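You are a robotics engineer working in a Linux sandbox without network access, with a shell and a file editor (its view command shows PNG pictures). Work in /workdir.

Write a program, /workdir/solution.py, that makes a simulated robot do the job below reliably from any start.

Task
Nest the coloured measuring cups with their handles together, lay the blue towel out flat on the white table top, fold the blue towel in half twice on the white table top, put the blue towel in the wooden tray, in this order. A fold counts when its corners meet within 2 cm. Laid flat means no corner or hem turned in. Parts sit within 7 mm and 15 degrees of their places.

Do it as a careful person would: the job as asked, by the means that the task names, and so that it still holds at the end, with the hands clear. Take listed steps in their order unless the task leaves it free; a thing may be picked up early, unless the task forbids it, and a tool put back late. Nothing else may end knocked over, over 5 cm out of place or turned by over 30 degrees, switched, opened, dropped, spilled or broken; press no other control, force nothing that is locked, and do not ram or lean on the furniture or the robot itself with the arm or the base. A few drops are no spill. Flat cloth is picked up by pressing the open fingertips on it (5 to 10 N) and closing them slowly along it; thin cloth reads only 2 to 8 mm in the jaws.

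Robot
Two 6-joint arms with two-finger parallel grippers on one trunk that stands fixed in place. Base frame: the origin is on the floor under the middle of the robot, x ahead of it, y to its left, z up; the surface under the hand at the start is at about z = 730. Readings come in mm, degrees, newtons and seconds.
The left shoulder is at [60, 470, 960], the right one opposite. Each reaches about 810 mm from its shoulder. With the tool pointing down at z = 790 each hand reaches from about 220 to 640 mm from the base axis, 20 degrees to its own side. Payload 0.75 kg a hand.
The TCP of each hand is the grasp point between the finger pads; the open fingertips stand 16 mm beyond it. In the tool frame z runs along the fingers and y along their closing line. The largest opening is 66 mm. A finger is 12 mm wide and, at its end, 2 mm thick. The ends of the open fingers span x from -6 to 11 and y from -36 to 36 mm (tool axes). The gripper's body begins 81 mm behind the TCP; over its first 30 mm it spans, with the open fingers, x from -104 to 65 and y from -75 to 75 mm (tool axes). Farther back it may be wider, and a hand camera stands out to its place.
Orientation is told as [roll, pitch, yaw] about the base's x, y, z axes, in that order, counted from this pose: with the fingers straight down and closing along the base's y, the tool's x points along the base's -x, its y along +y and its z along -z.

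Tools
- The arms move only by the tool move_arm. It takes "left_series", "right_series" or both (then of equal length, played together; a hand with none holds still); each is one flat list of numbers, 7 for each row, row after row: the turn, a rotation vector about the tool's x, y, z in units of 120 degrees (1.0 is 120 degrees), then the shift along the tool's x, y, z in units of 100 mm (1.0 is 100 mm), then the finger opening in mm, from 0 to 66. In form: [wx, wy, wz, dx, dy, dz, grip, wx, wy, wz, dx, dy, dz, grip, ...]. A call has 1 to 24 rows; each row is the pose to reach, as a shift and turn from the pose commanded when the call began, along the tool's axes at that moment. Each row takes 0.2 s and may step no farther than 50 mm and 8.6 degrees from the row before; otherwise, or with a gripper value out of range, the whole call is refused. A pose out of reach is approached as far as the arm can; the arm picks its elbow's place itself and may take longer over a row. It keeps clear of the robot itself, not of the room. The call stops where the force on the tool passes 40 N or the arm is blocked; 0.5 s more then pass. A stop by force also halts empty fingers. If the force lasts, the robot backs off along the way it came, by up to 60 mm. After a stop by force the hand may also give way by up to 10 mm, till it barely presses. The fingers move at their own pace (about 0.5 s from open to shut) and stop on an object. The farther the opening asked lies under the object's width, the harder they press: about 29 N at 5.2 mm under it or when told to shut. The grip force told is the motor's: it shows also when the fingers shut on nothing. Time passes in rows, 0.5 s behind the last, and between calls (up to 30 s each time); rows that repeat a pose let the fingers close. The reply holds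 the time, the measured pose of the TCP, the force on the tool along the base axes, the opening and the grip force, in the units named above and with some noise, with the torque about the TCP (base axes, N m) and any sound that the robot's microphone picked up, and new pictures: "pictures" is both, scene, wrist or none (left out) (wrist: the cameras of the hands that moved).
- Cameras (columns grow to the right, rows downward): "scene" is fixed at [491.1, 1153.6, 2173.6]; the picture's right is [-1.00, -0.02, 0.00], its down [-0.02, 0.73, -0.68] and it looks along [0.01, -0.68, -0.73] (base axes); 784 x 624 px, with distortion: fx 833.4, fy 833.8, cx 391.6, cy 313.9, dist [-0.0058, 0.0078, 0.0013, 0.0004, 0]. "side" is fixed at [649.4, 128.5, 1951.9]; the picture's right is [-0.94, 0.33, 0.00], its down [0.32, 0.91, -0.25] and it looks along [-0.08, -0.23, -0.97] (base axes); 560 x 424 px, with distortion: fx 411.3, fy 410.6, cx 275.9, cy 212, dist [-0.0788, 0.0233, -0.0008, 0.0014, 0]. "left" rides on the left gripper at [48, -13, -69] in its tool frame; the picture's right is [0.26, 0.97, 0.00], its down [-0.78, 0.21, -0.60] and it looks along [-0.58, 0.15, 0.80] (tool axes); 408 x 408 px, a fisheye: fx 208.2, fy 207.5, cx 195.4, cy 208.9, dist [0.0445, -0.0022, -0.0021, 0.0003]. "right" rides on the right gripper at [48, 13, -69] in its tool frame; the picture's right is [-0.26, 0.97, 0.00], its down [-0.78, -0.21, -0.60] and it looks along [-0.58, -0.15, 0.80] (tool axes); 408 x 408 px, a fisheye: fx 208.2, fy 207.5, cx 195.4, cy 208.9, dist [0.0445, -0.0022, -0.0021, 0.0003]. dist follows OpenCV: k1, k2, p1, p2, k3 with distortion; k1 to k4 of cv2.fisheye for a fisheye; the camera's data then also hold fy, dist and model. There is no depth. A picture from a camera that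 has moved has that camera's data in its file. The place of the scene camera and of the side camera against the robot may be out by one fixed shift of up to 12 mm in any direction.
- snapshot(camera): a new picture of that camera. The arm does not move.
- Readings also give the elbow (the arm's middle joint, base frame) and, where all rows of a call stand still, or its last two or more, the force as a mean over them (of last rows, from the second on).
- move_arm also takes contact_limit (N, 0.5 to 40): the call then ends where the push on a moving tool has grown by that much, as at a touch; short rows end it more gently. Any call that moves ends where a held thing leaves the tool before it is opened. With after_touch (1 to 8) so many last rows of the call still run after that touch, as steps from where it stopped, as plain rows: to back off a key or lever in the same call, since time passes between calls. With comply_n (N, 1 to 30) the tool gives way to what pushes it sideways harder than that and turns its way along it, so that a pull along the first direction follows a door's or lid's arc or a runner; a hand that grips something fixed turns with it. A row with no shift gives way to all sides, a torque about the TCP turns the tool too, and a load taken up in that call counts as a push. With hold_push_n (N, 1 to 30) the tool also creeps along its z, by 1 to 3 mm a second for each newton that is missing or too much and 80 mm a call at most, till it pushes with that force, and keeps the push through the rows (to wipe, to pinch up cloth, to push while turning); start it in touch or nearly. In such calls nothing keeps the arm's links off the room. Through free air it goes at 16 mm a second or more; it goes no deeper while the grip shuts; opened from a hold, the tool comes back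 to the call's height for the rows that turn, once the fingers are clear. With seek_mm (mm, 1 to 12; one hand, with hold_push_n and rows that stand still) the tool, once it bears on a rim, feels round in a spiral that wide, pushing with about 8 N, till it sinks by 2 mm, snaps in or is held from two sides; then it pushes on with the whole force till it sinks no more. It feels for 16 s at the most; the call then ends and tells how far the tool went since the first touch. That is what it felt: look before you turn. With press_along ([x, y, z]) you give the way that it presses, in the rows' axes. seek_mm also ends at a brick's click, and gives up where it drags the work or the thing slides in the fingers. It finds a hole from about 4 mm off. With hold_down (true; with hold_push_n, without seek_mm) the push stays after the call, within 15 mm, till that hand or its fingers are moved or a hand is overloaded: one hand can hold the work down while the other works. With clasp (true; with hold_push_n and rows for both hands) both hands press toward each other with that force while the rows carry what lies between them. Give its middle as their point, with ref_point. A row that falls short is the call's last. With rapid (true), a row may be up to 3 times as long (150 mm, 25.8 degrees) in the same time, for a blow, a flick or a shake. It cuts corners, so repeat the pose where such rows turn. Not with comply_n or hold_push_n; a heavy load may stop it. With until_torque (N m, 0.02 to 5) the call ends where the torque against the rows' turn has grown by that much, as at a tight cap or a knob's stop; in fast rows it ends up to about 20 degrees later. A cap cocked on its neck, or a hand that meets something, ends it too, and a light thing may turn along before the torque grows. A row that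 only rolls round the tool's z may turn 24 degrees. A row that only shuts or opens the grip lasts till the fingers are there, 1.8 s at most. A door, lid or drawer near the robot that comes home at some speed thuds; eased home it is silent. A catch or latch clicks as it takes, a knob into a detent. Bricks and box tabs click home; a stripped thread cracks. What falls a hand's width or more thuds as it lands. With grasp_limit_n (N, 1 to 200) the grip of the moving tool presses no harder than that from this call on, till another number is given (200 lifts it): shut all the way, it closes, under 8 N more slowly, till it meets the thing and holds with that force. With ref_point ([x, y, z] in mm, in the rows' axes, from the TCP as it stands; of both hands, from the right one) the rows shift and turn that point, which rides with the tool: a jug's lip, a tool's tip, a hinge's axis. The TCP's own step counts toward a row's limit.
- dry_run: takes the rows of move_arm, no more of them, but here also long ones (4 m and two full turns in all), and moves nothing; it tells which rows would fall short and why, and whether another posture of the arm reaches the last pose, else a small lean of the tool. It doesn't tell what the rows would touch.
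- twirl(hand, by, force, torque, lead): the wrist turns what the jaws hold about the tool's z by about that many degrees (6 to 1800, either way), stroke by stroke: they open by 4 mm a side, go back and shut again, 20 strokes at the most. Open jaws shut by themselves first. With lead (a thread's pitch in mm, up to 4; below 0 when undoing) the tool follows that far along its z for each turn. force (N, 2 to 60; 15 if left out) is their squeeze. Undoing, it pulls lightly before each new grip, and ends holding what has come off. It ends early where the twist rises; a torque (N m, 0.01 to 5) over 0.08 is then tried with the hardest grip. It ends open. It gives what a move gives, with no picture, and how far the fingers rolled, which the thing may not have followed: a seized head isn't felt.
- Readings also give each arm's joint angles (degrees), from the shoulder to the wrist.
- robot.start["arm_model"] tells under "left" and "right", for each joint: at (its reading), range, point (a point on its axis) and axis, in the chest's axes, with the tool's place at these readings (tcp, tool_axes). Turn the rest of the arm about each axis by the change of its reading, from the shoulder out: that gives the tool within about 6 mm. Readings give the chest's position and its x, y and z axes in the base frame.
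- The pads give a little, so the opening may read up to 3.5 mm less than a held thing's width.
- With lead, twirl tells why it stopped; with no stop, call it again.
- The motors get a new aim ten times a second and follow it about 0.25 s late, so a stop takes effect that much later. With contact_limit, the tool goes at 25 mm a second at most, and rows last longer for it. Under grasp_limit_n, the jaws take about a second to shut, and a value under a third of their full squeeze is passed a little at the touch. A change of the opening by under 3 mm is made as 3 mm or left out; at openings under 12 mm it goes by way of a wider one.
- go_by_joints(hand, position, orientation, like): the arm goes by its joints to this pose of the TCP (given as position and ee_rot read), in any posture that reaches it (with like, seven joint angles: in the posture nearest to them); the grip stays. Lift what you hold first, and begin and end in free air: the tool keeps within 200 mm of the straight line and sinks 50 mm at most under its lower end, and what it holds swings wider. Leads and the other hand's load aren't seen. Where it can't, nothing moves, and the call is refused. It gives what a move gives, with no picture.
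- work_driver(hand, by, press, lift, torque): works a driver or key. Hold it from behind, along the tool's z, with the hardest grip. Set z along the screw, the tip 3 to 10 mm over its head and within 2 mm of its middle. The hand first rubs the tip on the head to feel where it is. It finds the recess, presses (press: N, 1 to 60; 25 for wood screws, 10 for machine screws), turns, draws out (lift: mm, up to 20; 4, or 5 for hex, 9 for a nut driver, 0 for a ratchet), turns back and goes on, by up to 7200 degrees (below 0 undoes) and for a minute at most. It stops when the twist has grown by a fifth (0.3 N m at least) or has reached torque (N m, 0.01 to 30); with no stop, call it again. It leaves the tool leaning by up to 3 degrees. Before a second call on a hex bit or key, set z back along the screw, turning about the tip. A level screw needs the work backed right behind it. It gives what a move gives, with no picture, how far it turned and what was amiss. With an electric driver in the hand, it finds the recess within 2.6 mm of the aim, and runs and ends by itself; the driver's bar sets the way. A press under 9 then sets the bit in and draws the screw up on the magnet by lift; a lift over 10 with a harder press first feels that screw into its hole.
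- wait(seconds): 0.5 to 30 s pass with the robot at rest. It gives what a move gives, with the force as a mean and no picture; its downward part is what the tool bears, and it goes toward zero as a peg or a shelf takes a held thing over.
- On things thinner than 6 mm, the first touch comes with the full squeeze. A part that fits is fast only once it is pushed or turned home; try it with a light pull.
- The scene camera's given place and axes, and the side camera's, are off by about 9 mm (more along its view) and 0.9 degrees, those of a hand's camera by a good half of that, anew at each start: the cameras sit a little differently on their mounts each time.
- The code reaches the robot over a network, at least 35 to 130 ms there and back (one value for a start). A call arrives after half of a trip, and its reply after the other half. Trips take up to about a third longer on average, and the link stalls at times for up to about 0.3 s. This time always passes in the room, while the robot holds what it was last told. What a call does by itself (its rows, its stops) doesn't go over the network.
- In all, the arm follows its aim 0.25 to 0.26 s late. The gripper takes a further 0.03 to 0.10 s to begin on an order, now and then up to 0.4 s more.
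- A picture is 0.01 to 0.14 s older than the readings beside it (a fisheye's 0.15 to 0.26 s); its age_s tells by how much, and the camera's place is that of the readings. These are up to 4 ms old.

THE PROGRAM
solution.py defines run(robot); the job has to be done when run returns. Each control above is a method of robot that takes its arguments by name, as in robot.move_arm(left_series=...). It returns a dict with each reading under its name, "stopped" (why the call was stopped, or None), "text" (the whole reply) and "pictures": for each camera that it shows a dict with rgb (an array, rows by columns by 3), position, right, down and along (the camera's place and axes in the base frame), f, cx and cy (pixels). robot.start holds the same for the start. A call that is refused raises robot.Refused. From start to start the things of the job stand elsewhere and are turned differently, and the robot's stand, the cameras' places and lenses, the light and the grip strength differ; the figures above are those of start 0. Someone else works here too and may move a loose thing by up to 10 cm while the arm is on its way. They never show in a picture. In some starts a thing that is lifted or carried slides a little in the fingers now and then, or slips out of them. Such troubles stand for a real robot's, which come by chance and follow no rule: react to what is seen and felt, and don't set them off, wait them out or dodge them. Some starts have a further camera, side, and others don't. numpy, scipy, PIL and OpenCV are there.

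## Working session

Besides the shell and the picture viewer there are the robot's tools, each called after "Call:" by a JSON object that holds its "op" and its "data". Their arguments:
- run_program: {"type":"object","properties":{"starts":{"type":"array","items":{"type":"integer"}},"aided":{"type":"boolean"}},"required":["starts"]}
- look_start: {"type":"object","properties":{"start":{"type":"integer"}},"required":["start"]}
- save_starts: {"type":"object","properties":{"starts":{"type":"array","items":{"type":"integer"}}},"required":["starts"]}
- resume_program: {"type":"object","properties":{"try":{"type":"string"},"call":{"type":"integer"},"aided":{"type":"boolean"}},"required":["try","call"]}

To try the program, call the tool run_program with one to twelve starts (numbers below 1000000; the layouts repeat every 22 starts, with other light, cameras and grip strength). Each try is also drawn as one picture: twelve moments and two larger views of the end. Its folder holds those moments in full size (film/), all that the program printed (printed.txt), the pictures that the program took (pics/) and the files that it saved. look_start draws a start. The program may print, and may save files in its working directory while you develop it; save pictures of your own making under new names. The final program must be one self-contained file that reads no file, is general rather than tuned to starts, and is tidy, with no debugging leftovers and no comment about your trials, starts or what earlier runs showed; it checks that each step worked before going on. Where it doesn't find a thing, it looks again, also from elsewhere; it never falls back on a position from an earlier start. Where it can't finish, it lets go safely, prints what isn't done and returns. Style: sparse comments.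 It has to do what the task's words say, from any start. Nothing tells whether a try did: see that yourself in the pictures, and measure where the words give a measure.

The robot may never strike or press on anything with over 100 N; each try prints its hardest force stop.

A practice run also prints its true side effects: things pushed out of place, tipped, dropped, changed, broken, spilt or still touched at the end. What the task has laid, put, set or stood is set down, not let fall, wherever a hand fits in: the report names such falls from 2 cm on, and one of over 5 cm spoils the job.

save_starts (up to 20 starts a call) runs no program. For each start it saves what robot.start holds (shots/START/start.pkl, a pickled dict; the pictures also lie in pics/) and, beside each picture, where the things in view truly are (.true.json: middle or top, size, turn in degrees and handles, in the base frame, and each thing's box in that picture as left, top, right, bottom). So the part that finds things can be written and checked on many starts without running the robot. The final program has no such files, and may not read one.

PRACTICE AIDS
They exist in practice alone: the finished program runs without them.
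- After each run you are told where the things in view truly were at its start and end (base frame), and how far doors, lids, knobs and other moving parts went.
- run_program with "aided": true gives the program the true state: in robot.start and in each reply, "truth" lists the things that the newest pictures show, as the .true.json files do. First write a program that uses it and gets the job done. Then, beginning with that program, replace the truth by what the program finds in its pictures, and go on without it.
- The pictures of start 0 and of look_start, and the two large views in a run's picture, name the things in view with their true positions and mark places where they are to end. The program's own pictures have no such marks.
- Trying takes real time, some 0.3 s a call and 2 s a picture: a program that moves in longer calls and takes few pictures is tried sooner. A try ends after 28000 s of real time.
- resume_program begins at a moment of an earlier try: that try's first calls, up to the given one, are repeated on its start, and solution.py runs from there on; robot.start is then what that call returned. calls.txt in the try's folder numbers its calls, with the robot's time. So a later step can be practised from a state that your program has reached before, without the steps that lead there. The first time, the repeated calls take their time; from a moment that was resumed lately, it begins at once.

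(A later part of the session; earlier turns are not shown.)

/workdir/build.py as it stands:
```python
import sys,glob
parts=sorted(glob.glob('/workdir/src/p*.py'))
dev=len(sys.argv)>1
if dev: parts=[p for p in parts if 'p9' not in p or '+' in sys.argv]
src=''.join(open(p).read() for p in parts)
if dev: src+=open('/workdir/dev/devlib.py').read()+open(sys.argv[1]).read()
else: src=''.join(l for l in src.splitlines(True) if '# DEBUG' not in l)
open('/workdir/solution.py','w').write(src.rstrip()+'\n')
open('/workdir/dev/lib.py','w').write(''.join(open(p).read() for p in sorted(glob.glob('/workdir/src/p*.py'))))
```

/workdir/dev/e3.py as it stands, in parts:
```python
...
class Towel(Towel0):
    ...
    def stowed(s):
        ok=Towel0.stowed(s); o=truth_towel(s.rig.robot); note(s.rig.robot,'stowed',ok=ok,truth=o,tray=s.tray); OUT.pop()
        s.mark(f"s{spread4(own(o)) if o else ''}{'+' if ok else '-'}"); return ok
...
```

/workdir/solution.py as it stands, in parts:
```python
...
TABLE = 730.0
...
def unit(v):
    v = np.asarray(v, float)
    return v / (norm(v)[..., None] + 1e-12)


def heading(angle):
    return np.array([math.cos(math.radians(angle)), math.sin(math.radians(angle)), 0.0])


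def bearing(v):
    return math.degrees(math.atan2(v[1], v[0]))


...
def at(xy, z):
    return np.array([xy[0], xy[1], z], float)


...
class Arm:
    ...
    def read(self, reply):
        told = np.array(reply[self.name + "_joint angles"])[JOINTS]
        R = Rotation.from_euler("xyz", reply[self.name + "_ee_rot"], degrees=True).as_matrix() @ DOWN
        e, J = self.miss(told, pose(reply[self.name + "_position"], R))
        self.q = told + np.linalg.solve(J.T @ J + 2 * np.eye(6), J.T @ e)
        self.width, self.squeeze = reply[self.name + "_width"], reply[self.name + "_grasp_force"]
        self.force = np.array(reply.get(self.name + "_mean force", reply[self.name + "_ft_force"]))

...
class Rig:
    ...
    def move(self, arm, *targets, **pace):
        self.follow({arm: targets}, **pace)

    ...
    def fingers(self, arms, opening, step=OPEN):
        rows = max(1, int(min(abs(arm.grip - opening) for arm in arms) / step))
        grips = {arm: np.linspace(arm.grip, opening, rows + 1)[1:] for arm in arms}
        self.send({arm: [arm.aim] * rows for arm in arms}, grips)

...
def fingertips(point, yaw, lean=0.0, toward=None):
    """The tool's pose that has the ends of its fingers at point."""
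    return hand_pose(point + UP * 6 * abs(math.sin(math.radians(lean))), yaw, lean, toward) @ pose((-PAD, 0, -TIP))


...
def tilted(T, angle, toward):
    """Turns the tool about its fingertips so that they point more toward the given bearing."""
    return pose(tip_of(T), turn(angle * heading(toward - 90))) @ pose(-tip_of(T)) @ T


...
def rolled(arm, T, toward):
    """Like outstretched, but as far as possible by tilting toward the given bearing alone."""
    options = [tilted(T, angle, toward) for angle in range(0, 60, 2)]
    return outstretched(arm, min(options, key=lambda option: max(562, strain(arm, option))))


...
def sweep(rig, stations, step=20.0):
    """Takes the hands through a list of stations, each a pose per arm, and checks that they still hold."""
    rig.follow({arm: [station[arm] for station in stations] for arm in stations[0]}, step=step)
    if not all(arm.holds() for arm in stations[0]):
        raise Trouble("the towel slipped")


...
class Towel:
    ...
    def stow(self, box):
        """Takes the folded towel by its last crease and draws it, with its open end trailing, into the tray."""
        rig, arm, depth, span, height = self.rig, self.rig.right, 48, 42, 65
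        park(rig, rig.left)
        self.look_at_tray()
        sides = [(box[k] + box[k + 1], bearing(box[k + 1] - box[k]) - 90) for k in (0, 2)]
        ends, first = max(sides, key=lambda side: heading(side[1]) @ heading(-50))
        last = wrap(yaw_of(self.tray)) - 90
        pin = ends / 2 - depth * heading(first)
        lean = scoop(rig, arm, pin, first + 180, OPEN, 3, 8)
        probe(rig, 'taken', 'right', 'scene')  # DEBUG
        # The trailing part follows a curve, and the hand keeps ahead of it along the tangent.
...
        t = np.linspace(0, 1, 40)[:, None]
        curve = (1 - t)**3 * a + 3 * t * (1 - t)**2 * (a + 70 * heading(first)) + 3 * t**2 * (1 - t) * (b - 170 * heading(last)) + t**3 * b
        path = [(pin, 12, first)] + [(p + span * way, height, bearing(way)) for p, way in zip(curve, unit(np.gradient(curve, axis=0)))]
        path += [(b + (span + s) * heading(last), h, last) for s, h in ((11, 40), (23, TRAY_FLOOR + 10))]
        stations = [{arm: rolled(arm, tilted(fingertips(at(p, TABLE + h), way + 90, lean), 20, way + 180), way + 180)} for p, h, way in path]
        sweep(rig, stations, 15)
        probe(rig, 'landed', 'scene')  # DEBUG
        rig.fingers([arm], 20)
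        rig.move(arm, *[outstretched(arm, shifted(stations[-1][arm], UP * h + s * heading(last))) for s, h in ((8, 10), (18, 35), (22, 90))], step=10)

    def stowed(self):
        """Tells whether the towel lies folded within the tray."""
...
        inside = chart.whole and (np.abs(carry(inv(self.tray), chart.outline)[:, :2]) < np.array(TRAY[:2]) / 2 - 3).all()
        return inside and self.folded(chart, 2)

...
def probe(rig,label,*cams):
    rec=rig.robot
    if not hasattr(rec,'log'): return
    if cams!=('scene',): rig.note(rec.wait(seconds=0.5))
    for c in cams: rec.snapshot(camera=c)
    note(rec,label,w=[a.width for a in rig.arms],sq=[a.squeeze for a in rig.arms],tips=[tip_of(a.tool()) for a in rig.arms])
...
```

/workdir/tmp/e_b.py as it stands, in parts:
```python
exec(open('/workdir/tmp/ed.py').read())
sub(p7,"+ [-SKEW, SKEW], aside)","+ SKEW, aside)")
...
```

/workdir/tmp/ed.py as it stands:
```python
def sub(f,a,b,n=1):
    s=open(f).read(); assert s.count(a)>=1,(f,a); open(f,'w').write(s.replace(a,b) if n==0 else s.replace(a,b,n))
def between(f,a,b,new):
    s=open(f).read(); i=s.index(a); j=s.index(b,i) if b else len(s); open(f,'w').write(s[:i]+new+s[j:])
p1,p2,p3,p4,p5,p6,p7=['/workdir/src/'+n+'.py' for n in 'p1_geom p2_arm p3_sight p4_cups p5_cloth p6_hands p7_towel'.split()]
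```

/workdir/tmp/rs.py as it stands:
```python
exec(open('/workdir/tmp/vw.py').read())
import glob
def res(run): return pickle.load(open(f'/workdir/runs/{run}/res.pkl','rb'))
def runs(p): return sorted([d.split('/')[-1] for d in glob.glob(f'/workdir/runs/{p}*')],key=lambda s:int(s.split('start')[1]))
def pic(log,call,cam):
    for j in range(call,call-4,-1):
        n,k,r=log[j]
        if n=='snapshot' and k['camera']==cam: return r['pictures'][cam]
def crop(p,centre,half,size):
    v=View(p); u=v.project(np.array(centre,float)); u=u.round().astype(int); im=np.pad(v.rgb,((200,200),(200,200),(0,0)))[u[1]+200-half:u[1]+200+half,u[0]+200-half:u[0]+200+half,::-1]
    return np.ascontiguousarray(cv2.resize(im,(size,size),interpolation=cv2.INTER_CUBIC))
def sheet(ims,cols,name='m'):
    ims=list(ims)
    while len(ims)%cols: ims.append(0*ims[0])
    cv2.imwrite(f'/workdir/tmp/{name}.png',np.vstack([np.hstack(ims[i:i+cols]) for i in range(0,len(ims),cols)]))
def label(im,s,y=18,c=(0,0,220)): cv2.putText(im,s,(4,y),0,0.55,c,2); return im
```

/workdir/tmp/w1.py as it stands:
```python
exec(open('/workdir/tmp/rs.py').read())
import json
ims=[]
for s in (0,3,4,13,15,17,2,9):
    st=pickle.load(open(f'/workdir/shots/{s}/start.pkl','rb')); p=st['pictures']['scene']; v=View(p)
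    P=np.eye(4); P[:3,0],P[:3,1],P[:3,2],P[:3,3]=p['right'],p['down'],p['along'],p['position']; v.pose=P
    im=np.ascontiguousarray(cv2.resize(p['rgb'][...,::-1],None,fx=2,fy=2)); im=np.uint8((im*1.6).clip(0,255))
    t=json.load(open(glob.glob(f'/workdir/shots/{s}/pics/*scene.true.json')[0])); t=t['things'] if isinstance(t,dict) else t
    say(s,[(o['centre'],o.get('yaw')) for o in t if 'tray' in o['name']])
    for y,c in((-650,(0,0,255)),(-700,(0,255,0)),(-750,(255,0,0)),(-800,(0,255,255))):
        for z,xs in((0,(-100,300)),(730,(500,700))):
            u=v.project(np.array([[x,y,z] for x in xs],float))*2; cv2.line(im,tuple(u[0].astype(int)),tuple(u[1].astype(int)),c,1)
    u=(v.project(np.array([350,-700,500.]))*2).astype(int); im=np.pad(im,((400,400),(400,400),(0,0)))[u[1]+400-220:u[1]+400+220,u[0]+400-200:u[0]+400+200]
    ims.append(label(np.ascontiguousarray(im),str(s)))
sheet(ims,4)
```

View /workdir/tmp/m.png

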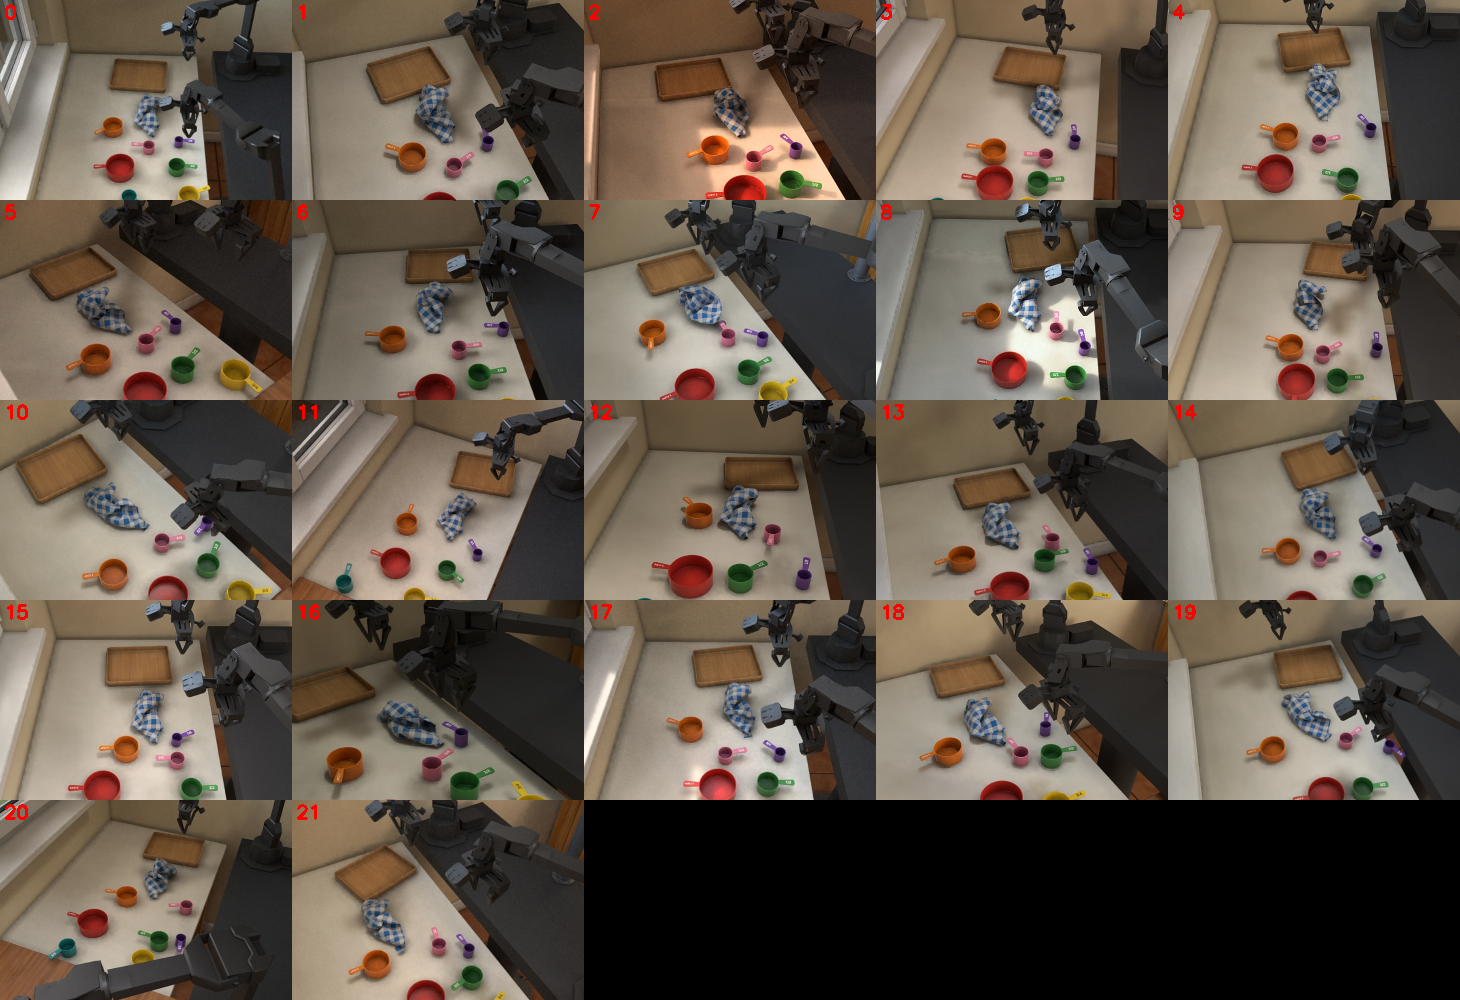

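```bash
cd /workdir; sed -i "s/say(s,\[(o\['centre'\],o.get('yaw')) for o in t if 'tray' in o\['name'\]\])/say(s,[{k:v for k,v in o.items() if k!='box'} for o in t if 'tray' in o['name']])/" tmp/w1.py; python3 tmp/w1.py | cut -c1-250
```

```text
0 [{'name': 'wooden tray', 'top': [555.0, -499.0, 736.0], 'size': [213.0, 273.0], 'yaw': -93.0}]
3 [{'name': 'wooden tray', 'top': [548.0, -504.0, 736.0], 'size': [213.0, 273.0], 'yaw': -93.0}, {'name': 'wooden tray', 'centre': [548.0, -504.0, 745.0], 'size': [225.0, 285.0, 30.0], 'yaw': -93.0, 'tilt': 0, 'foot_top_z': [730.0, 760.0]}]
4 [{'name': 'wooden tray', 'top': [455.0, -455.0, 736.0], 'size': [213.0, 273.0], 'yaw': -79.0}, {'name': 'wooden tray', 'centre': [455.0, -455.0, 745.0], 'size': [225.0, 285.0, 30.0], 'yaw': -79.0, 'tilt': 0, 'foot_top_z': [730.0, 760.0]}]
13 [{'name': 'wooden tray', 'top': [458.0, -545.0, 736.0], 'size': [213.0, 273.0], 'yaw': -89.0}, {'name': 'wooden tray', 'centre': [458.0, -545.0, 745.0], 'size': [225.0, 285.0, 30.0], 'yaw': -89.0, 'tilt': 0, 'foot_top_z': [730.0, 760.0]}]
15 [{'name': 'wooden tray', 'top': [492.0, -443.0, 736.0], 'size': [213.0, 273.0], 'yaw': -87.0}, {'name': 'wooden tray', 'centre': [492.0, -443.0, 745.0], 'size': [225.0, 285.0, 30.0], 'yaw': -87.0, 'tilt': 0, 'foot_top_z': [730.0, 760.0]}]
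17 [{'name': 'wooden tray', 'top': [541.0, -501.0, 736.0], 'size': [213.0, 273.0], 'yaw': -80.0}]
2 [{'name': 'wooden tray', 'top': [526.0, -454.0, 736.0], 'size': [213.0, 273.0], 'yaw': -91.0}]
9 [{'name': 'wooden tray', 'top': [371.0, -488.0, 736.0], 'size': [213.0, 273.0], 'yaw': -98.0}, {'name': 'wooden tray', 'centre': [371.0, -488.0, 745.0], 'size': [225.0, 285.0, 30.0], 'yaw': -98.0, 'tilt': 0, 'foot_top_z': [730.0, 760.0]}]
```

View /workdir/tmp/m.png

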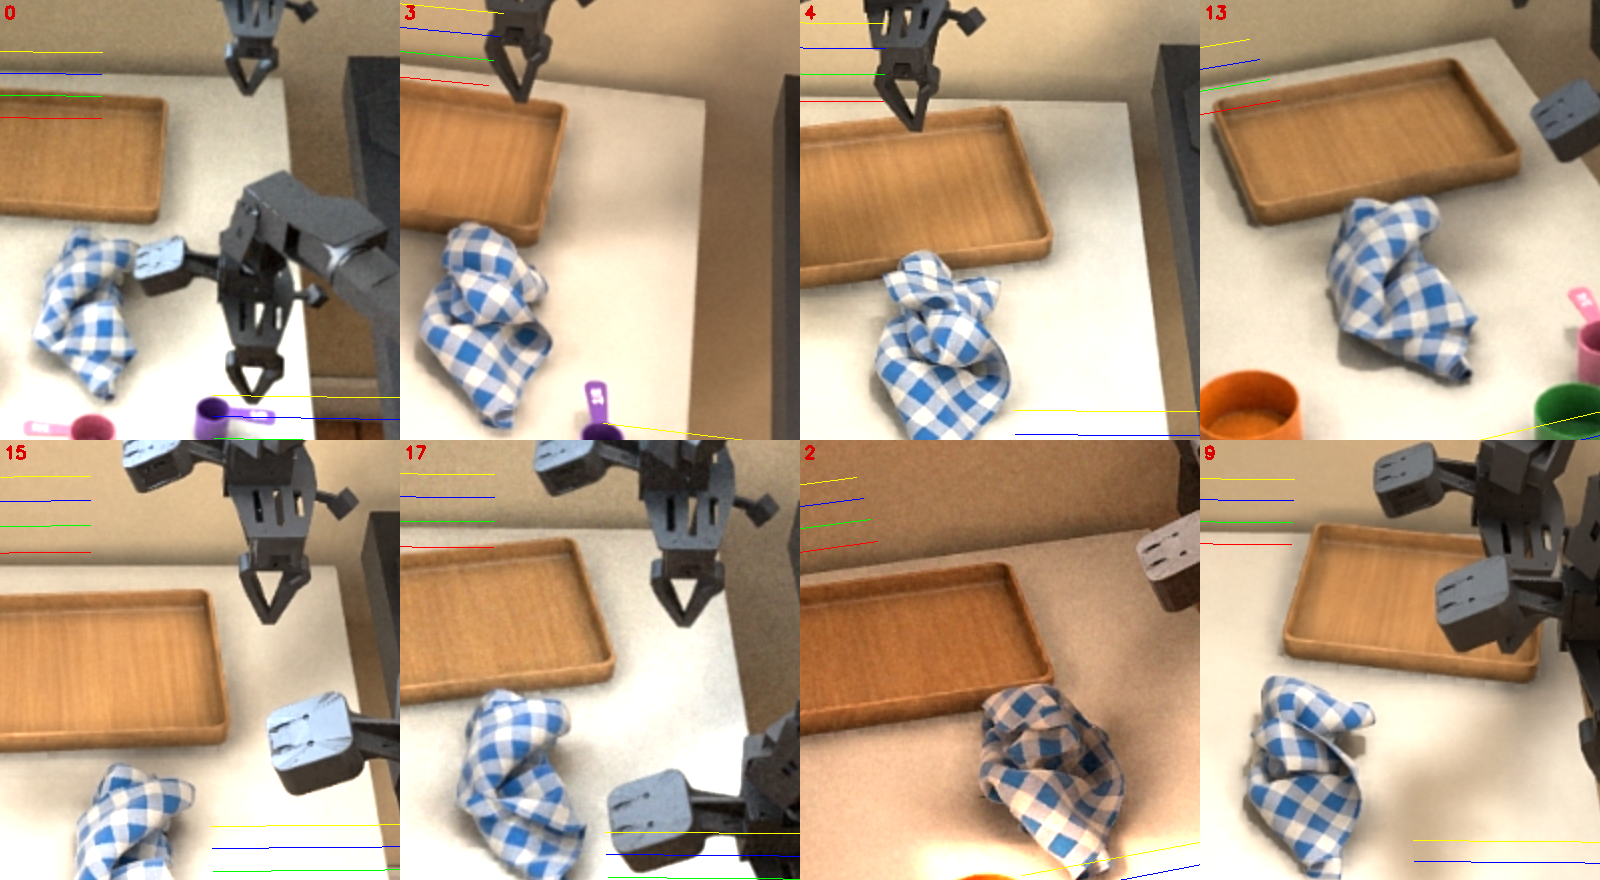

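```bash
cd /workdir; python3 - <<'E'
exec(open('/workdir/tmp/ed.py').read())
between(p7,"        path = [(pin, 12, first)]","    def stowed(self):",'''
        def held(point, height, way, roll=20):
            return rolled(arm, tilted(fingertips(at(point, TABLE + height), way + 90, lean), roll, way + 180), way + 180)

        path = [held(pin, 12, first)] + [held(p + span * way, 65, bearing(way)) for p, way in zip(curve, unit(np.gradient(curve, axis=0)))]
        *landing, = [held(b + (span + s) * heading(last), height, last, roll) for s, height, roll in
                     ((11, 40, 17), (23, 16, 14), (31, 26, 14), (41, 50, 7), (43, 105, 0))]
        sweep(rig, [{arm: T} for T in path + landing[:2]], 15)
        probe(rig, 'landed', 'scene')  # DEBUG
        rig.fingers([arm], 20)
        rig.move(arm, *landing[2:], step=10)

''')
sub(p7,"*landing, = [held(b + (span + s) * heading(last), height, last, roll) for s, height, roll in\n                     ((11","landing = [held(b + (span + s) * heading(last), height, last, roll)\n                   for s, height, roll in ((11")
sub(p7,"rig, arm, depth, span, height = self.rig, self.rig.right, 48, 42, 65","rig, arm, depth, span = self.rig, self.rig.right, 48, 42")
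E
python3 build.py dev/e3.py + && timeout 500 python3 tmp/dry2.py 2>&1 | grep -E "stow|TROUBLE" | cut -c1-200; grep -n "def stow(self" -A32 solution.py | head -40
```

```text
   rough1:34 rough2:34 near:34 far:32 views:10 pat:16 fold1:30 fold2:66 stow:33
   rough1:34 rough2:31 near:34 far:32 views:10 pat:13 fold1:31 fold2:66 stow:33
   rough1:34 rough2:34 near:34 far:35 views:10 pat:16 fold1:30 fold2:66 stow:34
   rough1:32 rough2:34 near:33 far:0NO views:10 pat:16 fold1:30 fold2:66 stow:34
   rough1:34 rough2:31 near:34 far:32 views:10 pat:16 fold1:30 fold2:66 stow:34
   rough1:34 rough2:34 near:34 far:32 views:10 pat:16 fold1:30 fold2:66 stow:35
   rough1:34 rough2:34 near:34 far:32 views:10 pat:16 fold1:30 fold2:66 stow:36
2159:    def stow(self, box):
2160-        """Takes the folded towel by its last crease and draws it, with its open end trailing, into the tray."""
2161-        rig, arm, depth, span = self.rig, self.rig.right, 48, 42
2162-        park(rig, rig.left)
2163-        self.look_at_tray()
2164-        sides = [(box[k] + box[k + 1], bearing(box[k + 1] - box[k]) - 90) for k in (0, 2)]
2165-        ends, first = max(sides, key=lambda side: heading(side[1]) @ heading(-50))
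2166-        last = wrap(yaw_of(self.tray)) - 90
2167-        pin = ends / 2 - depth * heading(first)
2168-        lean = scoop(rig, arm, pin, first + 180, OPEN, 3, 8)
2169-        probe(rig, 'taken', 'right', 'scene')  # DEBUG
2170-        # The trailing part follows a curve, and the hand keeps ahead of it along the tangent.
2171-        a, b = pin - (span + 23) * heading(first), at(self.tray[:2, 3], TABLE) - 6 * heading(last)
2172-        t = np.linspace(0, 1, 40)[:, None]
2173-        curve = (1 - t)**3 * a + 3 * t * (1 - t)**2 * (a + 70 * heading(first)) + 3 * t**2 * (1 - t) * (b - 170 * heading(last)) + t**3 * b
2174-
2175-        def held(point, height, way, roll=20):
2176-            return rolled(arm, tilted(fingertips(at(point, TABLE + height), way + 90, lean), roll, way + 180), way + 180)
2177-
2178-        path = [held(pin, 12, first)] + [held(p + span * way, 65, bearing(way)) for p, way in zip(curve, unit(np.gradient(curve, axis=0)))]
2179-        landing = [held(b + (span + s) * heading(last), height, last, roll)
2180-                   for s, height, roll in ((11, 40, 17), (23, 16, 14), (31, 26, 14), (41, 50, 7), (43, 105, 0))]
2181-        sweep(rig, [{arm: T} for T in path + landing[:2]], 15)
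2182-        probe(rig, 'landed', 'scene')  # DEBUG
2183-        rig.fingers([arm], 20)
2184-        rig.move(arm, *landing[2:], step=10)
2185-
2186-    def stowed(self):
2187-        """Tells whether the towel lies folded within the tray."""
2188-        chart = Chart(self.look_at_tray(3), TABLE + TRAY_FLOOR + 5)
2189-        inside = chart.whole and (np.abs(carry(inv(self.tray), chart.outline)[:, :2]) < np.array(TRAY[:2]) / 2 - 3).all()
2190-        return inside and self.folded(chart, 2)
2191-
```

Call:
{"op": "run_program", "data": {"starts": [77,78,79,80,81,82,83,84,85,86,87,88], "aided": true}}

```text
start 77: the program ran to its end; ended at 1452 s after 928 calls; force stops 0; side effects: none; picture: runs/074_start77/film.png
truly, at the start (base frame, mm): plastic measure middle [604.0, 163.0, 753.0], turned 0.0 degrees; plastic measure middle [630.0, -53.0, 753.0], turned -78.0 degrees; plastic measure middle [416.0, 268.0, 753.0], turned -164.0 degrees; plastic measure middle [358.0, 118.0, 752.0], turned 159.0 degrees; plastic measure middle [722.0, 301.0, 752.0], turned -76.0 degrees; plastic measure middle [280.0, 284.0, 752.0], turned 97.0 degrees; plastic measure middle [315.0, -25.0, 751.0], turned -42.0 degrees; blue towel middle [455.0, -173.0, 758.0], its own corners [[494.0, -175.0, 731.0], [427.0, -299.0, 731.0], [503.0, -215.0, 731.0], [437.0, -43.0, 731.0]], 18% lying open; white table top top [545.0, -140.0, 730.0], turned 90.0 degrees; wooden tray top [431.0, -449.0, 736.0], turned -79.0 degrees
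truly, at the end (base frame, mm): plastic measure middle [435.0, 289.0, 753.0], turned 0.0 degrees; plastic measure middle [434.0, 292.0, 757.0], turned 0.0 degrees; plastic measure middle [435.0, 291.0, 761.0], turned 0.0 degrees; plastic measure middle [437.0, 289.0, 764.0], turned 1.0 degrees; plastic measure middle [435.0, 287.0, 768.0], turned 1.0 degrees; plastic measure middle [436.0, 286.0, 771.0], turned 1.0 degrees; plastic measure middle [435.0, 288.0, 775.0], turned 0.0 degrees; blue towel middle [336.0, -122.0, 746.0], its own corners [[402.0, 105.0, 731.0], [307.0, -205.0, 734.0], [317.0, -323.0, 760.0], [256.0, -54.0, 738.0]], 28% lying open; white table top top [545.0, -140.0, 730.0], turned 90.0 degrees; wooden tray top [431.0, -449.0, 736.0], turned -79.0 degrees
truly, parts that move: second window handle turns from 0 (shut) to 90 (open) degrees: 0 at the start, 0 to 0 on the way, 0 at the end
N384/1 t t t r r r r F13 P6+ k5 h34- t t r F8 P8+ k5 h61- t t !_stopped:_st t TIMEOUT

start 78: the program ran to its end; ended at 1451 s after 891 calls; force stops 0; side effects: checked towel is still touched; picture: runs/074_start78/film.png
truly, at the start (base frame, mm): plastic measure middle [595.0, 148.0, 753.0], turned -8.0 degrees; plastic measure middle [603.0, -143.0, 753.0], turned -50.0 degrees; plastic measure middle [294.0, 304.0, 753.0], turned -131.0 degrees; plastic measure middle [416.0, 136.0, 752.0], turned -146.0 degrees; plastic measure middle [642.0, 278.0, 752.0], turned -169.0 degrees; plastic measure middle [348.0, -21.0, 752.0], turned 82.0 degrees; plastic measure middle [260.0, 117.0, 751.0], turned -102.0 degrees; blue towel middle [455.0, -173.0, 758.0], its own corners [[494.0, -175.0, 731.0], [427.0, -299.0, 731.0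], [503.0, -215.0, 731.0], [437.0, -43.0, 731.0]], 18% lying open; white table top top [545.0, -140.0, 730.0], turned 90.0 degrees; wooden tray top [384.0, -441.0, 736.0], turned -86.0 degrees; wooden tray middle [384.0, -441.0, 745.0], turned -86.0 degrees
truly, at the end (base frame, mm): plastic measure middle [454.0, 292.0, 753.0], turned 9.0 degrees; plastic measure middle [454.0, 292.0, 757.0], turned 9.0 degrees; plastic measure middle [454.0, 292.0, 761.0], turned 9.0 degrees; plastic measure middle [453.0, 291.0, 764.0], turned 7.0 degrees; plastic measure middle [453.0, 293.0, 768.0], turned 9.0 degrees; plastic measure middle [455.0, 292.0, 771.0], turned 9.0 degrees; plastic measure middle [455.0, 290.0, 775.0], turned 6.0 degrees; blue towel middle [350.0, -117.0, 753.0], its own corners [[345.0, -269.0, 794.0], [351.0, 48.0, 734.0], [375.0, 33.0, 741.0], [371.0, -95.0, 752.0]], 31% lying open; white table top top [545.0, -140.0, 730.0], turned 90.0 degrees; wooden tray top [384.0, -441.0, 736.0], turned -86.0 degrees; wooden tray middle [384.0, -441.0, 745.0], turned -86.0 degrees
truly, parts that move: second window handle turns from 0 (shut) to 90 (open) degrees: 0 at the start, 0 to 0 on the way, 0 at the end
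N361/0 !nch_missed_t t t t t t r r r F16 P12+ k5 h49- t t t t t t t t TIMEOUT

start 79: the program ran to its end; ended at 1452 s after 955 calls; force stops 0; side effects: checked towel is still touched; picture: runs/074_start79/film.png
truly, at the start (base frame, mm): plastic measure middle [592.0, 70.0, 753.0], turned -2.0 degrees; plastic measure middle [699.0, -116.0, 753.0], turned 9.0 degrees; plastic measure middle [354.0, 179.0, 753.0], turned 149.0 degrees; plastic measure middle [392.0, -23.0, 752.0], turned 179.0 degrees; plastic measure middle [676.0, 208.0, 752.0], turned -34.0 degrees; plastic measure middle [356.0, -131.0, 752.0], turned -90.0 degrees; plastic measure middle [278.0, 30.0, 751.0], turned -97.0 degrees; blue towel middle [505.0, -273.0, 758.0], its own corners [[544.0, -275.0, 731.0], [477.0, -399.0, 731.0], [553.0, -315.0, 731.0], [487.0, -143.0, 731.0]], 18% lying open; white table top top [595.0, -240.0, 730.0], turned 90.0 degrees; wooden tray top [458.0, -545.0, 736.0], turned -89.0 degrees; wooden tray middle [458.0, -545.0, 745.0], turned -89.0 degrees
truly, at the end (base frame, mm): plastic measure middle [436.0, 179.0, 753.0], turned 1.0 degrees; plastic measure middle [437.0, 176.0, 757.0], turned 2.0 degrees; plastic measure middle [436.0, 174.0, 761.0], turned 1.0 degrees; plastic measure middle [435.0, 176.0, 764.0], turned 2.0 degrees; plastic measure middle [434.0, 175.0, 768.0], turned 1.0 degrees; plastic measure middle [435.0, 176.0, 771.0], turned -2.0 degrees; plastic measure middle [437.0, 178.0, 775.0], turned 1.0 degrees; blue towel middle [481.0, -114.0, 738.0], its own corners [[530.0, 100.0, 731.0], [379.0, -200.0, 731.0], [547.0, -343.0, 731.0], [305.0, -23.0, 737.0]], 51% lying open; white table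 top top [595.0, -240.0, 730.0], turned 90.0 degrees; wooden tray top [459.0, -545.0, 736.0], turned -89.0 degrees; wooden tray middle [459.0, -545.0, 745.0], turned -89.0 degrees
N418/1 t r t r F3 P6+ k5 h8+ q22+ s36+ END974 t t r r F5 P6+ k5 h21- t t TIMEOUT

start 80: the program ran to its end; ended at 1450 s after 930 calls; force stops 0; side effects: checked towel is still touched; picture: runs/074_start80/film.png
truly, at the start (base frame, mm): plastic measure middle [643.0, 163.0, 753.0], turned -4.0 degrees; plastic measure middle [633.0, -65.0, 753.0], turned -12.0 degrees; plastic measure middle [359.0, 277.0, 753.0], turned -27.0 degrees; plastic measure middle [371.0, 144.0, 752.0], turned -174.0 degrees; plastic measure middle [549.0, 309.0, 752.0], turned 25.0 degrees; plastic measure middle [479.0, 5.0, 752.0], turned 174.0 degrees; plastic measure middle [308.0, 10.0, 751.0], turned -63.0 degrees; blue towel middle [453.0, -209.0, 760.0], its own corners [[497.0, -201.0, 731.0], [424.0, -332.0, 731.0], [506.0, -273.0, 748.0], [443.0, -79.0, 731.0]], 18% lying open; white table top top [545.0, -140.0, 730.0], turned 90.0 degrees; wooden tray top [370.0, -453.0, 736.0], turned -85.0 degrees; wooden tray middle [370.0, -453.0, 745.0], turned -85.0 degrees
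truly, at the end (base frame, mm): plastic measure middle [425.0, 304.0, 753.0], turned 63.0 degrees; plastic measure middle [427.0, 304.0, 757.0], turned 59.0 degrees; plastic measure middle [426.0, 305.0, 761.0], turned 62.0 degrees; plastic measure middle [429.0, 302.0, 764.0], turned 59.0 degrees; plastic measure middle [428.0, 301.0, 768.0], turned 64.0 degrees; plastic measure middle [431.0, 299.0, 771.0], turned 56.0 degrees; plastic measure middle [427.0, 304.0, 775.0], turned 64.0 degrees; blue towel middle [423.0, -76.0, 731.0], its own corners [[551.0, -307.0, 731.0], [574.0, 118.0, 747.0], [299.0, 150.0, 730.0], [254.0, -277.0, 731.0]], 100% lying open; white table top top [545.0, -140.0, 730.0], turned 90.0 degrees; wooden tray top [370.0, -453.0, 736.0], turned -85.0 degrees; wooden tray middle [370.0, -453.0, 745.0], turned -85.0 degrees
truly, parts that move: second window handle turns from 0 (shut) to 90 (open) degrees: 0 at the start, 0 to 0 on the way, 0 at the end
N407/2 t t r F8 P7+ k3 h21+ q30+ s63+ END890 t !_stopped:_st t t t t t r TIMEOUT

start 81: the program ran to its end; ended at 1079 s after 665 calls; force stops 0; side effects: none; picture: runs/074_start81/film.png
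truly, at the start (base frame, mm): plastic measure middle [634.0, 154.0, 753.0], turned 1.0 degrees; plastic measure middle [560.0, 0.0, 753.0], turned 5.0 degrees; plastic measure middle [376.0, 265.0, 753.0], turned -173.0 degrees; plastic measure middle [291.0, 157.0, 752.0], turned 179.0 degrees; plastic measure middle [543.0, 302.0, 752.0], turned -156.0 degrees; plastic measure middle [380.0, 44.0, 752.0], turned -1.0 degrees; plastic measure middle [327.0, -51.0, 751.0], turned -158.0 degrees; blue towel middle [455.0, -173.0, 758.0], its own corners [[494.0, -175.0, 731.0], [427.0, -299.0, 731.0], [503.0, -215.0, 731.0], [437.0, -43.0, 731.0]], 18% lying open; white table top top [545.0, -140.0, 730.0], turned 90.0 degrees; wooden tray top [492.0, -443.0, 736.0], turned -87.0 degrees; wooden tray middle [492.0, -443.0, 745.0], turned -87.0 degrees
truly, at the end (base frame, mm): plastic measure middle [432.0, 298.0, 753.0], turned 19.0 degrees; plastic measure middle [433.0, 296.0, 757.0], turned 17.0 degrees; plastic measure middle [433.0, 296.0, 761.0], turned 16.0 degrees; plastic measure middle [433.0, 294.0, 764.0], turned 15.0 degrees; plastic measure middle [432.0, 297.0, 768.0], turned 17.0 degrees; plastic measure middle [432.0, 299.0, 771.0], turned 20.0 degrees; plastic measure middle [432.0, 297.0, 775.0], turned 21.0 degrees; blue towel middle [492.0, -444.0, 741.0], its own corners [[586.0, -352.0, 738.0], [590.0, -372.0, 737.0], [596.0, -391.0, 756.0], [575.0, -411.0, 741.0]], 28% lying open; white table top top [545.0, -140.0, 730.0], turned 90.0 degrees; wooden tray top [492.0, -443.0, 736.0], turned -87.0 degrees; wooden tray middle [492.0, -443.0, 745.0], turned -87.0 degrees
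truly, parts that move: second window handle turns from 0 (shut) to 90 (open) degrees: 0 at the start, 0 to 0 on the way, 0 at the end
N445/1 t t r r r r F5 P6+ k3 h6+ !_stopped:_st+ s60+ END1078

start 82: the program ran to its end; ended at 1229 s after 825 calls; force stops 0; side effects: measure orange is still touched; picture: runs/074_start82/film.png
truly, at the start (base frame, mm): plastic measure middle [583.0, 112.0, 753.0], turned -5.0 degrees; plastic measure middle [570.0, -115.0, 753.0], turned 58.0 degrees; plastic measure middle [265.0, 231.0, 753.0], turned -104.0 degrees; plastic measure middle [323.0, 103.0, 752.0], turned 179.0 degrees; plastic measure middle [520.0, 238.0, 752.0], turned 6.0 degrees; plastic measure middle [353.0, -6.0, 752.0], turned -165.0 degrees; plastic measure middle [242.0, -96.0, 751.0], turned -77.0 degrees; blue towel middle [329.0, -224.0, 759.0], its own corners [[376.0, -215.0, 731.0], [331.0, -363.0, 731.0], [378.0, -280.0, 788.0], [294.0, -97.0, 731.0]], 19% lying open; white table top top [495.0, -190.0, 730.0], turned 90.0 degrees; wooden tray top [471.0, -551.0, 736.0], turned -87.0 degrees
truly, at the end (base frame, mm): plastic measure middle [405.0, 254.0, 753.0], turned 60.0 degrees; plastic measure middle [221.0, 16.0, 783.0], turned -171.0 degrees; plastic measure middle [265.0, 231.0, 753.0], turned -104.0 degrees; plastic measure middle [323.0, 103.0, 752.0], turned 179.0 degrees; plastic measure middle [520.0, 238.0, 752.0], turned 6.0 degrees; plastic measure middle [353.0, -6.0, 752.0], turned -165.0 degrees; plastic measure middle [242.0, -96.0, 751.0], turned -77.0 degrees; blue towel middle [329.0, -224.0, 759.0], its own corners [[376.0, -215.0, 731.0], [331.0, -363.0, 731.0], [378.0, -280.0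, 788.0], [294.0, -97.0, 731.0]], 19% lying open; white table top top [495.0, -190.0, 730.0], turned 90.0 degrees; wooden tray top [471.0, -551.0, 736.0], turned -87.0 degrees; wooden tray middle [471.0, -551.0, 745.0], turned -87.0 degrees
END1229

start 83: the program ran to its end; ended at 1156 s after 739 calls; force stops 0; side effects: none; picture: runs/074_start83/film.png
truly, at the start (base frame, mm): plastic measure middle [583.0, 107.0, 753.0], turned -2.0 degrees; plastic measure middle [690.0, -138.0, 753.0], turned -18.0 degrees; plastic measure middle [354.0, 208.0, 753.0], turned 179.0 degrees; plastic measure middle [371.0, 93.0, 752.0], turned 178.0 degrees; plastic measure middle [542.0, 261.0, 752.0], turned -179.0 degrees; plastic measure middle [512.0, -21.0, 752.0], turned -168.0 degrees; plastic measure middle [366.0, -39.0, 751.0], turned -40.0 degrees; blue towel middle [495.0, -257.0, 759.0], its own corners [[543.0, -251.0, 731.0], [477.0, -381.0, 731.0], [542.0, -306.0, 731.0], [471.0, -110.0, 731.0]], 19% lying open; white table top top [595.0, -190.0, 730.0], turned 90.0 degrees; wooden tray top [541.0, -501.0, 736.0], turned -80.0 degrees
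truly, at the end (base frame, mm): plastic measure middle [420.0, 257.0, 753.0], turned 61.0 degrees; plastic measure middle [424.0, 255.0, 757.0], turned 58.0 degrees; plastic measure middle [423.0, 255.0, 761.0], turned 62.0 degrees; plastic measure middle [423.0, 254.0, 764.0], turned 61.0 degrees; plastic measure middle [421.0, 254.0, 768.0], turned 60.0 degrees; plastic measure middle [420.0, 254.0, 771.0], turned 58.0 degrees; plastic measure middle [418.0, 257.0, 775.0], turned 59.0 degrees; blue towel middle [540.0, -502.0, 742.0], its own corners [[638.0, -435.0, 743.0], [633.0, -422.0, 741.0], [616.0, -400.0, 737.0], [633.0, -419.0, 738.0]], 28% lying open; white table top top [595.0, -190.0, 730.0], turned 90.0 degrees; wooden tray top [541.0, -501.0, 736.0], turned -80.0 degrees; wooden tray middle [541.0, -501.0, 745.0], turned -80.0 degrees
N378/1 t t t !_stopped:_st t t t r F6 P5+ k5 h6+ q24+ s42+ END1155

start 84: the program ran to its end; ended at 1175 s after 745 calls; force stops 0; side effects: none; picture: runs/074_start84/film.png
truly, at the start (base frame, mm): plastic measure middle [614.0, 146.0, 753.0], turned 11.0 degrees; plastic measure middle [686.0, -119.0, 753.0], turned 7.0 degrees; plastic measure middle [438.0, 230.0, 753.0], turned 178.0 degrees; plastic measure middle [348.0, 55.0, 752.0], turned 165.0 degrees; plastic measure middle [575.0, 307.0, 752.0], turned 74.0 degrees; plastic measure middle [462.0, -21.0, 752.0], turned -84.0 degrees; plastic measure middle [307.0, -97.0, 751.0], turned -125.0 degrees; blue towel middle [505.0, -223.0, 758.0], its own corners [[544.0, -225.0, 731.0], [477.0, -349.0, 731.0], [553.0, -265.0, 731.0], [487.0, -93.0, 731.0]], 18% lying open; white table top top [595.0, -190.0, 730.0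], turned 90.0 degrees; wooden tray top [447.0, -543.0, 736.0], turned -96.0 degrees
truly, at the end (base frame, mm): plastic measure middle [445.0, 234.0, 753.0], turned 0.0 degrees; plastic measure middle [446.0, 232.0, 757.0], turned -4.0 degrees; plastic measure middle [445.0, 233.0, 761.0], turned 1.0 degrees; plastic measure middle [445.0, 230.0, 764.0], turned 0.0 degrees; plastic measure middle [444.0, 228.0, 768.0], turned -2.0 degrees; plastic measure middle [444.0, 231.0, 771.0], turned 2.0 degrees; plastic measure middle [444.0, 234.0, 775.0], turned 1.0 degrees; blue towel middle [446.0, -551.0, 743.0], its own corners [[548.0, -494.0, 745.0], [549.0, -515.0, 741.0], [556.0, -469.0, 738.0], [539.0, -482.0, 758.0]], 28% lying open; white table top top [595.0, -190.0, 730.0], turned 90.0 degrees; wooden tray top [447.0, -543.0, 736.0], turned -96.0 degrees; wooden tray middle [447.0, -543.0, 745.0], turned -96.0 degrees
N402/0 t t t t t t r r F34 P9+ k3 h60+ q31+ s47+ END1175

start 85: the program ran to its end; ended at 1452 s after 914 calls; force stops 0; side effects: checked towel is still touched; picture: runs/074_start85/film.png
truly, at the start (base frame, mm): plastic measure middle [520.0, 108.0, 753.0], turned -5.0 degrees; plastic measure middle [646.0, -122.0, 753.0], turned -1.0 degrees; plastic measure middle [370.0, 259.0, 753.0], turned 3.0 degrees; plastic measure middle [346.0, 128.0, 752.0], turned 169.0 degrees; plastic measure middle [631.0, 250.0, 752.0], turned -172.0 degrees; plastic measure middle [329.0, -86.0, 752.0], turned -159.0 degrees; plastic measure middle [202.0, 19.0, 751.0], turned 109.0 degrees; blue towel middle [463.0, -263.0, 755.0], its own corners [[504.0, -241.0, 731.0], [481.0, -386.0, 731.0], [515.0, -313.0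, 756.0], [384.0, -137.0, 731.0]], 21% lying open; white table top top [545.0, -190.0, 730.0], turned 90.0 degrees; wooden tray top [369.0, -524.0, 736.0], turned -96.0 degrees; wooden tray middle [369.0, -524.0, 745.0], turned -96.0 degrees
truly, at the end (base frame, mm): plastic measure middle [438.0, 238.0, 753.0], turned 0.0 degrees; plastic measure middle [439.0, 238.0, 757.0], turned -1.0 degrees; plastic measure middle [438.0, 238.0, 761.0], turned 0.0 degrees; plastic measure middle [438.0, 235.0, 764.0], turned -1.0 degrees; plastic measure middle [438.0, 237.0, 768.0], turned 0.0 degrees; plastic measure middle [439.0, 240.0, 771.0], turned 2.0 degrees; plastic measure middle [440.0, 239.0, 775.0], turned 0.0 degrees; blue towel middle [220.0, -111.0, 955.0], its own corners [[216.0, 107.0, 1036.0], [213.0, -323.0, 1039.0], [225.0, -316.0, 813.0], [205.0, 93.0, 820.0]], 10% lying open; white table top top [545.0, -190.0, 730.0], turned 90.0 degrees; wooden tray top [369.0, -524.0, 736.0], turned -96.0 degrees; wooden tray middle [369.0, -524.0, 745.0], turned -96.0 degrees
truly, parts that move: second window handle turns from 0 (shut) to 90 (open) degrees: 0 at the start, 0 to 0 on the way, 0 at the end
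N531/1 t t t r r F7 P7+ k3 h5+ !crease_did_n-+ !crease_did_n-+ !crease_did_n-+ t !nch_missed_t t t t t TIMEOUT

start 86: the program ran to its end; ended at 1451 s after 944 calls; force stops 0; side effects: checked towel is still touched; picture: runs/074_start86/film.png
truly, at the start (base frame, mm): plastic measure middle [656.0, 117.0, 753.0], turned 2.0 degrees; plastic measure middle [594.0, -75.0, 753.0], turned 11.0 degrees; plastic measure middle [352.0, 221.0, 753.0], turned 177.0 degrees; plastic measure middle [380.0, 108.0, 752.0], turned 1.0 degrees; plastic measure middle [669.0, 286.0, 752.0], turned 70.0 degrees; plastic measure middle [333.0, -98.0, 752.0], turned 25.0 degrees; plastic measure middle [276.0, 99.0, 751.0], turned 101.0 degrees; blue towel middle [484.0, -268.0, 760.0], its own corners [[525.0, -264.0, 731.0], [454.0, -384.0, 731.0], [524.0, -341.0, 783.0], [468.0, -135.0, 731.0]], 18% lying open; white table top top [595.0, -190.0, 730.0], turned 90.0 degrees; wooden tray top [490.0, -520.0, 736.0], turned -85.0 degrees
truly, at the end (base frame, mm): plastic measure middle [435.0, 234.0, 753.0], turned 0.0 degrees; plastic measure middle [434.0, 235.0, 757.0], turned 0.0 degrees; plastic measure middle [434.0, 237.0, 761.0], turned 1.0 degrees; plastic measure middle [434.0, 235.0, 764.0], turned 0.0 degrees; plastic measure middle [436.0, 234.0, 768.0], turned 0.0 degrees; plastic measure middle [436.0, 237.0, 771.0], turned 3.0 degrees; plastic measure middle [434.0, 233.0, 775.0], turned -3.0 degrees; blue towel middle [367.0, -115.0, 869.0], its own corners [[345.0, -179.0, 731.0], [334.0, -75.0, 800.0], [400.0, -134.0, 999.0], [369.0, -145.0, 742.0]], 10% lying open; white table top top [595.0, -190.0, 730.0], turned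 90.0 degrees; wooden tray top [490.0, -520.0, 736.0], turned -85.0 degrees
N409/1 t t t t r t r !nch_missed_t !nch_missed_t F8 P7+ k3 h39- t !_stopped:_st t r F9 P7+ k5 h43- t t TIMEOUT

start 87: the program ran to its end; ended at 1451 s after 948 calls; force stops 0; side effects: none; picture: runs/074_start87/film.png
truly, at the start (base frame, mm): plastic measure middle [520.0, 158.0, 753.0], turned -5.0 degrees; plastic measure middle [602.0, -37.0, 753.0], turned -1.0 degrees; plastic measure middle [337.0, 286.0, 753.0], turned -163.0 degrees; plastic measure middle [350.0, 167.0, 752.0], turned 7.0 degrees; plastic measure middle [702.0, 221.0, 752.0], turned 47.0 degrees; plastic measure middle [351.0, -21.0, 752.0], turned -104.0 degrees; plastic measure middle [275.0, 44.0, 751.0], turned -87.0 degrees; blue towel middle [492.0, -213.0, 761.0], its own corners [[531.0, -204.0, 731.0], [460.0, -328.0, 731.0], [534.0, -292.0, 746.0], [492.0, -49.0, 738.0]], 18% lying open; white table top top [545.0, -140.0, 730.0], turned 90.0 degrees; wooden tray top [395.0, -474.0, 736.0], turned -75.0 degrees; wooden tray middle [395.0, -474.0, 745.0], turned -75.0 degrees
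truly, at the end (base frame, mm): plastic measure middle [434.0, 282.0, 753.0], turned 0.0 degrees; plastic measure middle [434.0, 278.0, 757.0], turned 1.0 degrees; plastic measure middle [435.0, 279.0, 761.0], turned 2.0 degrees; plastic measure middle [435.0, 281.0, 764.0], turned 1.0 degrees; plastic measure middle [436.0, 283.0, 768.0], turned 2.0 degrees; plastic measure middle [436.0, 281.0, 771.0], turned -1.0 degrees; plastic measure middle [434.0, 278.0, 775.0], turned 2.0 degrees; blue towel middle [480.0, -40.0, 734.0], its own corners [[360.0, 188.0, 731.0], [329.0, -243.0, 739.0], [551.0, -261.0, 731.0], [547.0, 117.0, 731.0]], 83% lying open; white table top top [545.0, -140.0, 730.0], turned 90.0 degrees; wooden tray top [395.0, -474.0, 736.0], turned -75.0 degrees; wooden tray middle [395.0, -474.0, 745.0], turned -75.0 degrees
N381/2 t !_stopped:_st t t t t t t t t t r t r F51 TIMEOUT

start 88: the program ran to its end; ended at 1450 s after 950 calls; force stops 0; side effects: checked towel is still touched; picture: runs/074_start88/film.png
truly, at the start (base frame, mm): plastic measure middle [636.0, 111.0, 753.0], turned 6.0 degrees; plastic measure middle [681.0, -105.0, 753.0], turned 37.0 degrees; plastic measure middle [308.0, 231.0, 753.0], turned -155.0 degrees; plastic measure middle [350.0, 98.0, 752.0], turned 174.0 degrees; plastic measure middle [545.0, 270.0, 752.0], turned 146.0 degrees; plastic measure middle [519.0, -9.0, 752.0], turned -3.0 degrees; plastic measure middle [337.0, -41.0, 751.0], turned 172.0 degrees; blue towel middle [505.0, -223.0, 758.0], its own corners [[544.0, -225.0, 731.0], [477.0, -349.0, 731.0], [553.0, -265.0, 731.0], [487.0, -93.0, 731.0]], 18% lying open; white table top top [595.0, -190.0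, 730.0], turned 90.0 degrees; wooden tray top [555.0, -499.0, 736.0], turned -93.0 degrees; wooden tray middle [555.0, -499.0, 745.0], turned -93.0 degrees
truly, at the end (base frame, mm): plastic measure middle [430.0, 260.0, 753.0], turned 60.0 degrees; plastic measure middle [432.0, 257.0, 757.0], turned 60.0 degrees; plastic measure middle [434.0, 256.0, 761.0], turned 60.0 degrees; plastic measure middle [434.0, 258.0, 764.0], turned 60.0 degrees; plastic measure middle [433.0, 259.0, 768.0], turned 60.0 degrees; plastic measure middle [435.0, 257.0, 771.0], turned 60.0 degrees; plastic measure middle [434.0, 259.0, 775.0], turned 63.0 degrees; blue towel middle [396.0, -85.0, 858.0], its own corners [[395.0, -134.0, 978.0], [486.0, -17.0, 773.0], [385.0, -33.0, 871.0], [428.0, -45.0, 887.0]], 11% lying open; white table top top [595.0, -190.0, 730.0], turned 90.0 degrees; wooden tray top [555.0, -499.0, 736.0], turned -93.0 degrees
N378/2 t r r F53 r F8 P5+ k5 h10+ q18+ s39- t t t r F5 P6+ k3 h7+ q49-- t TIMEOUT
```

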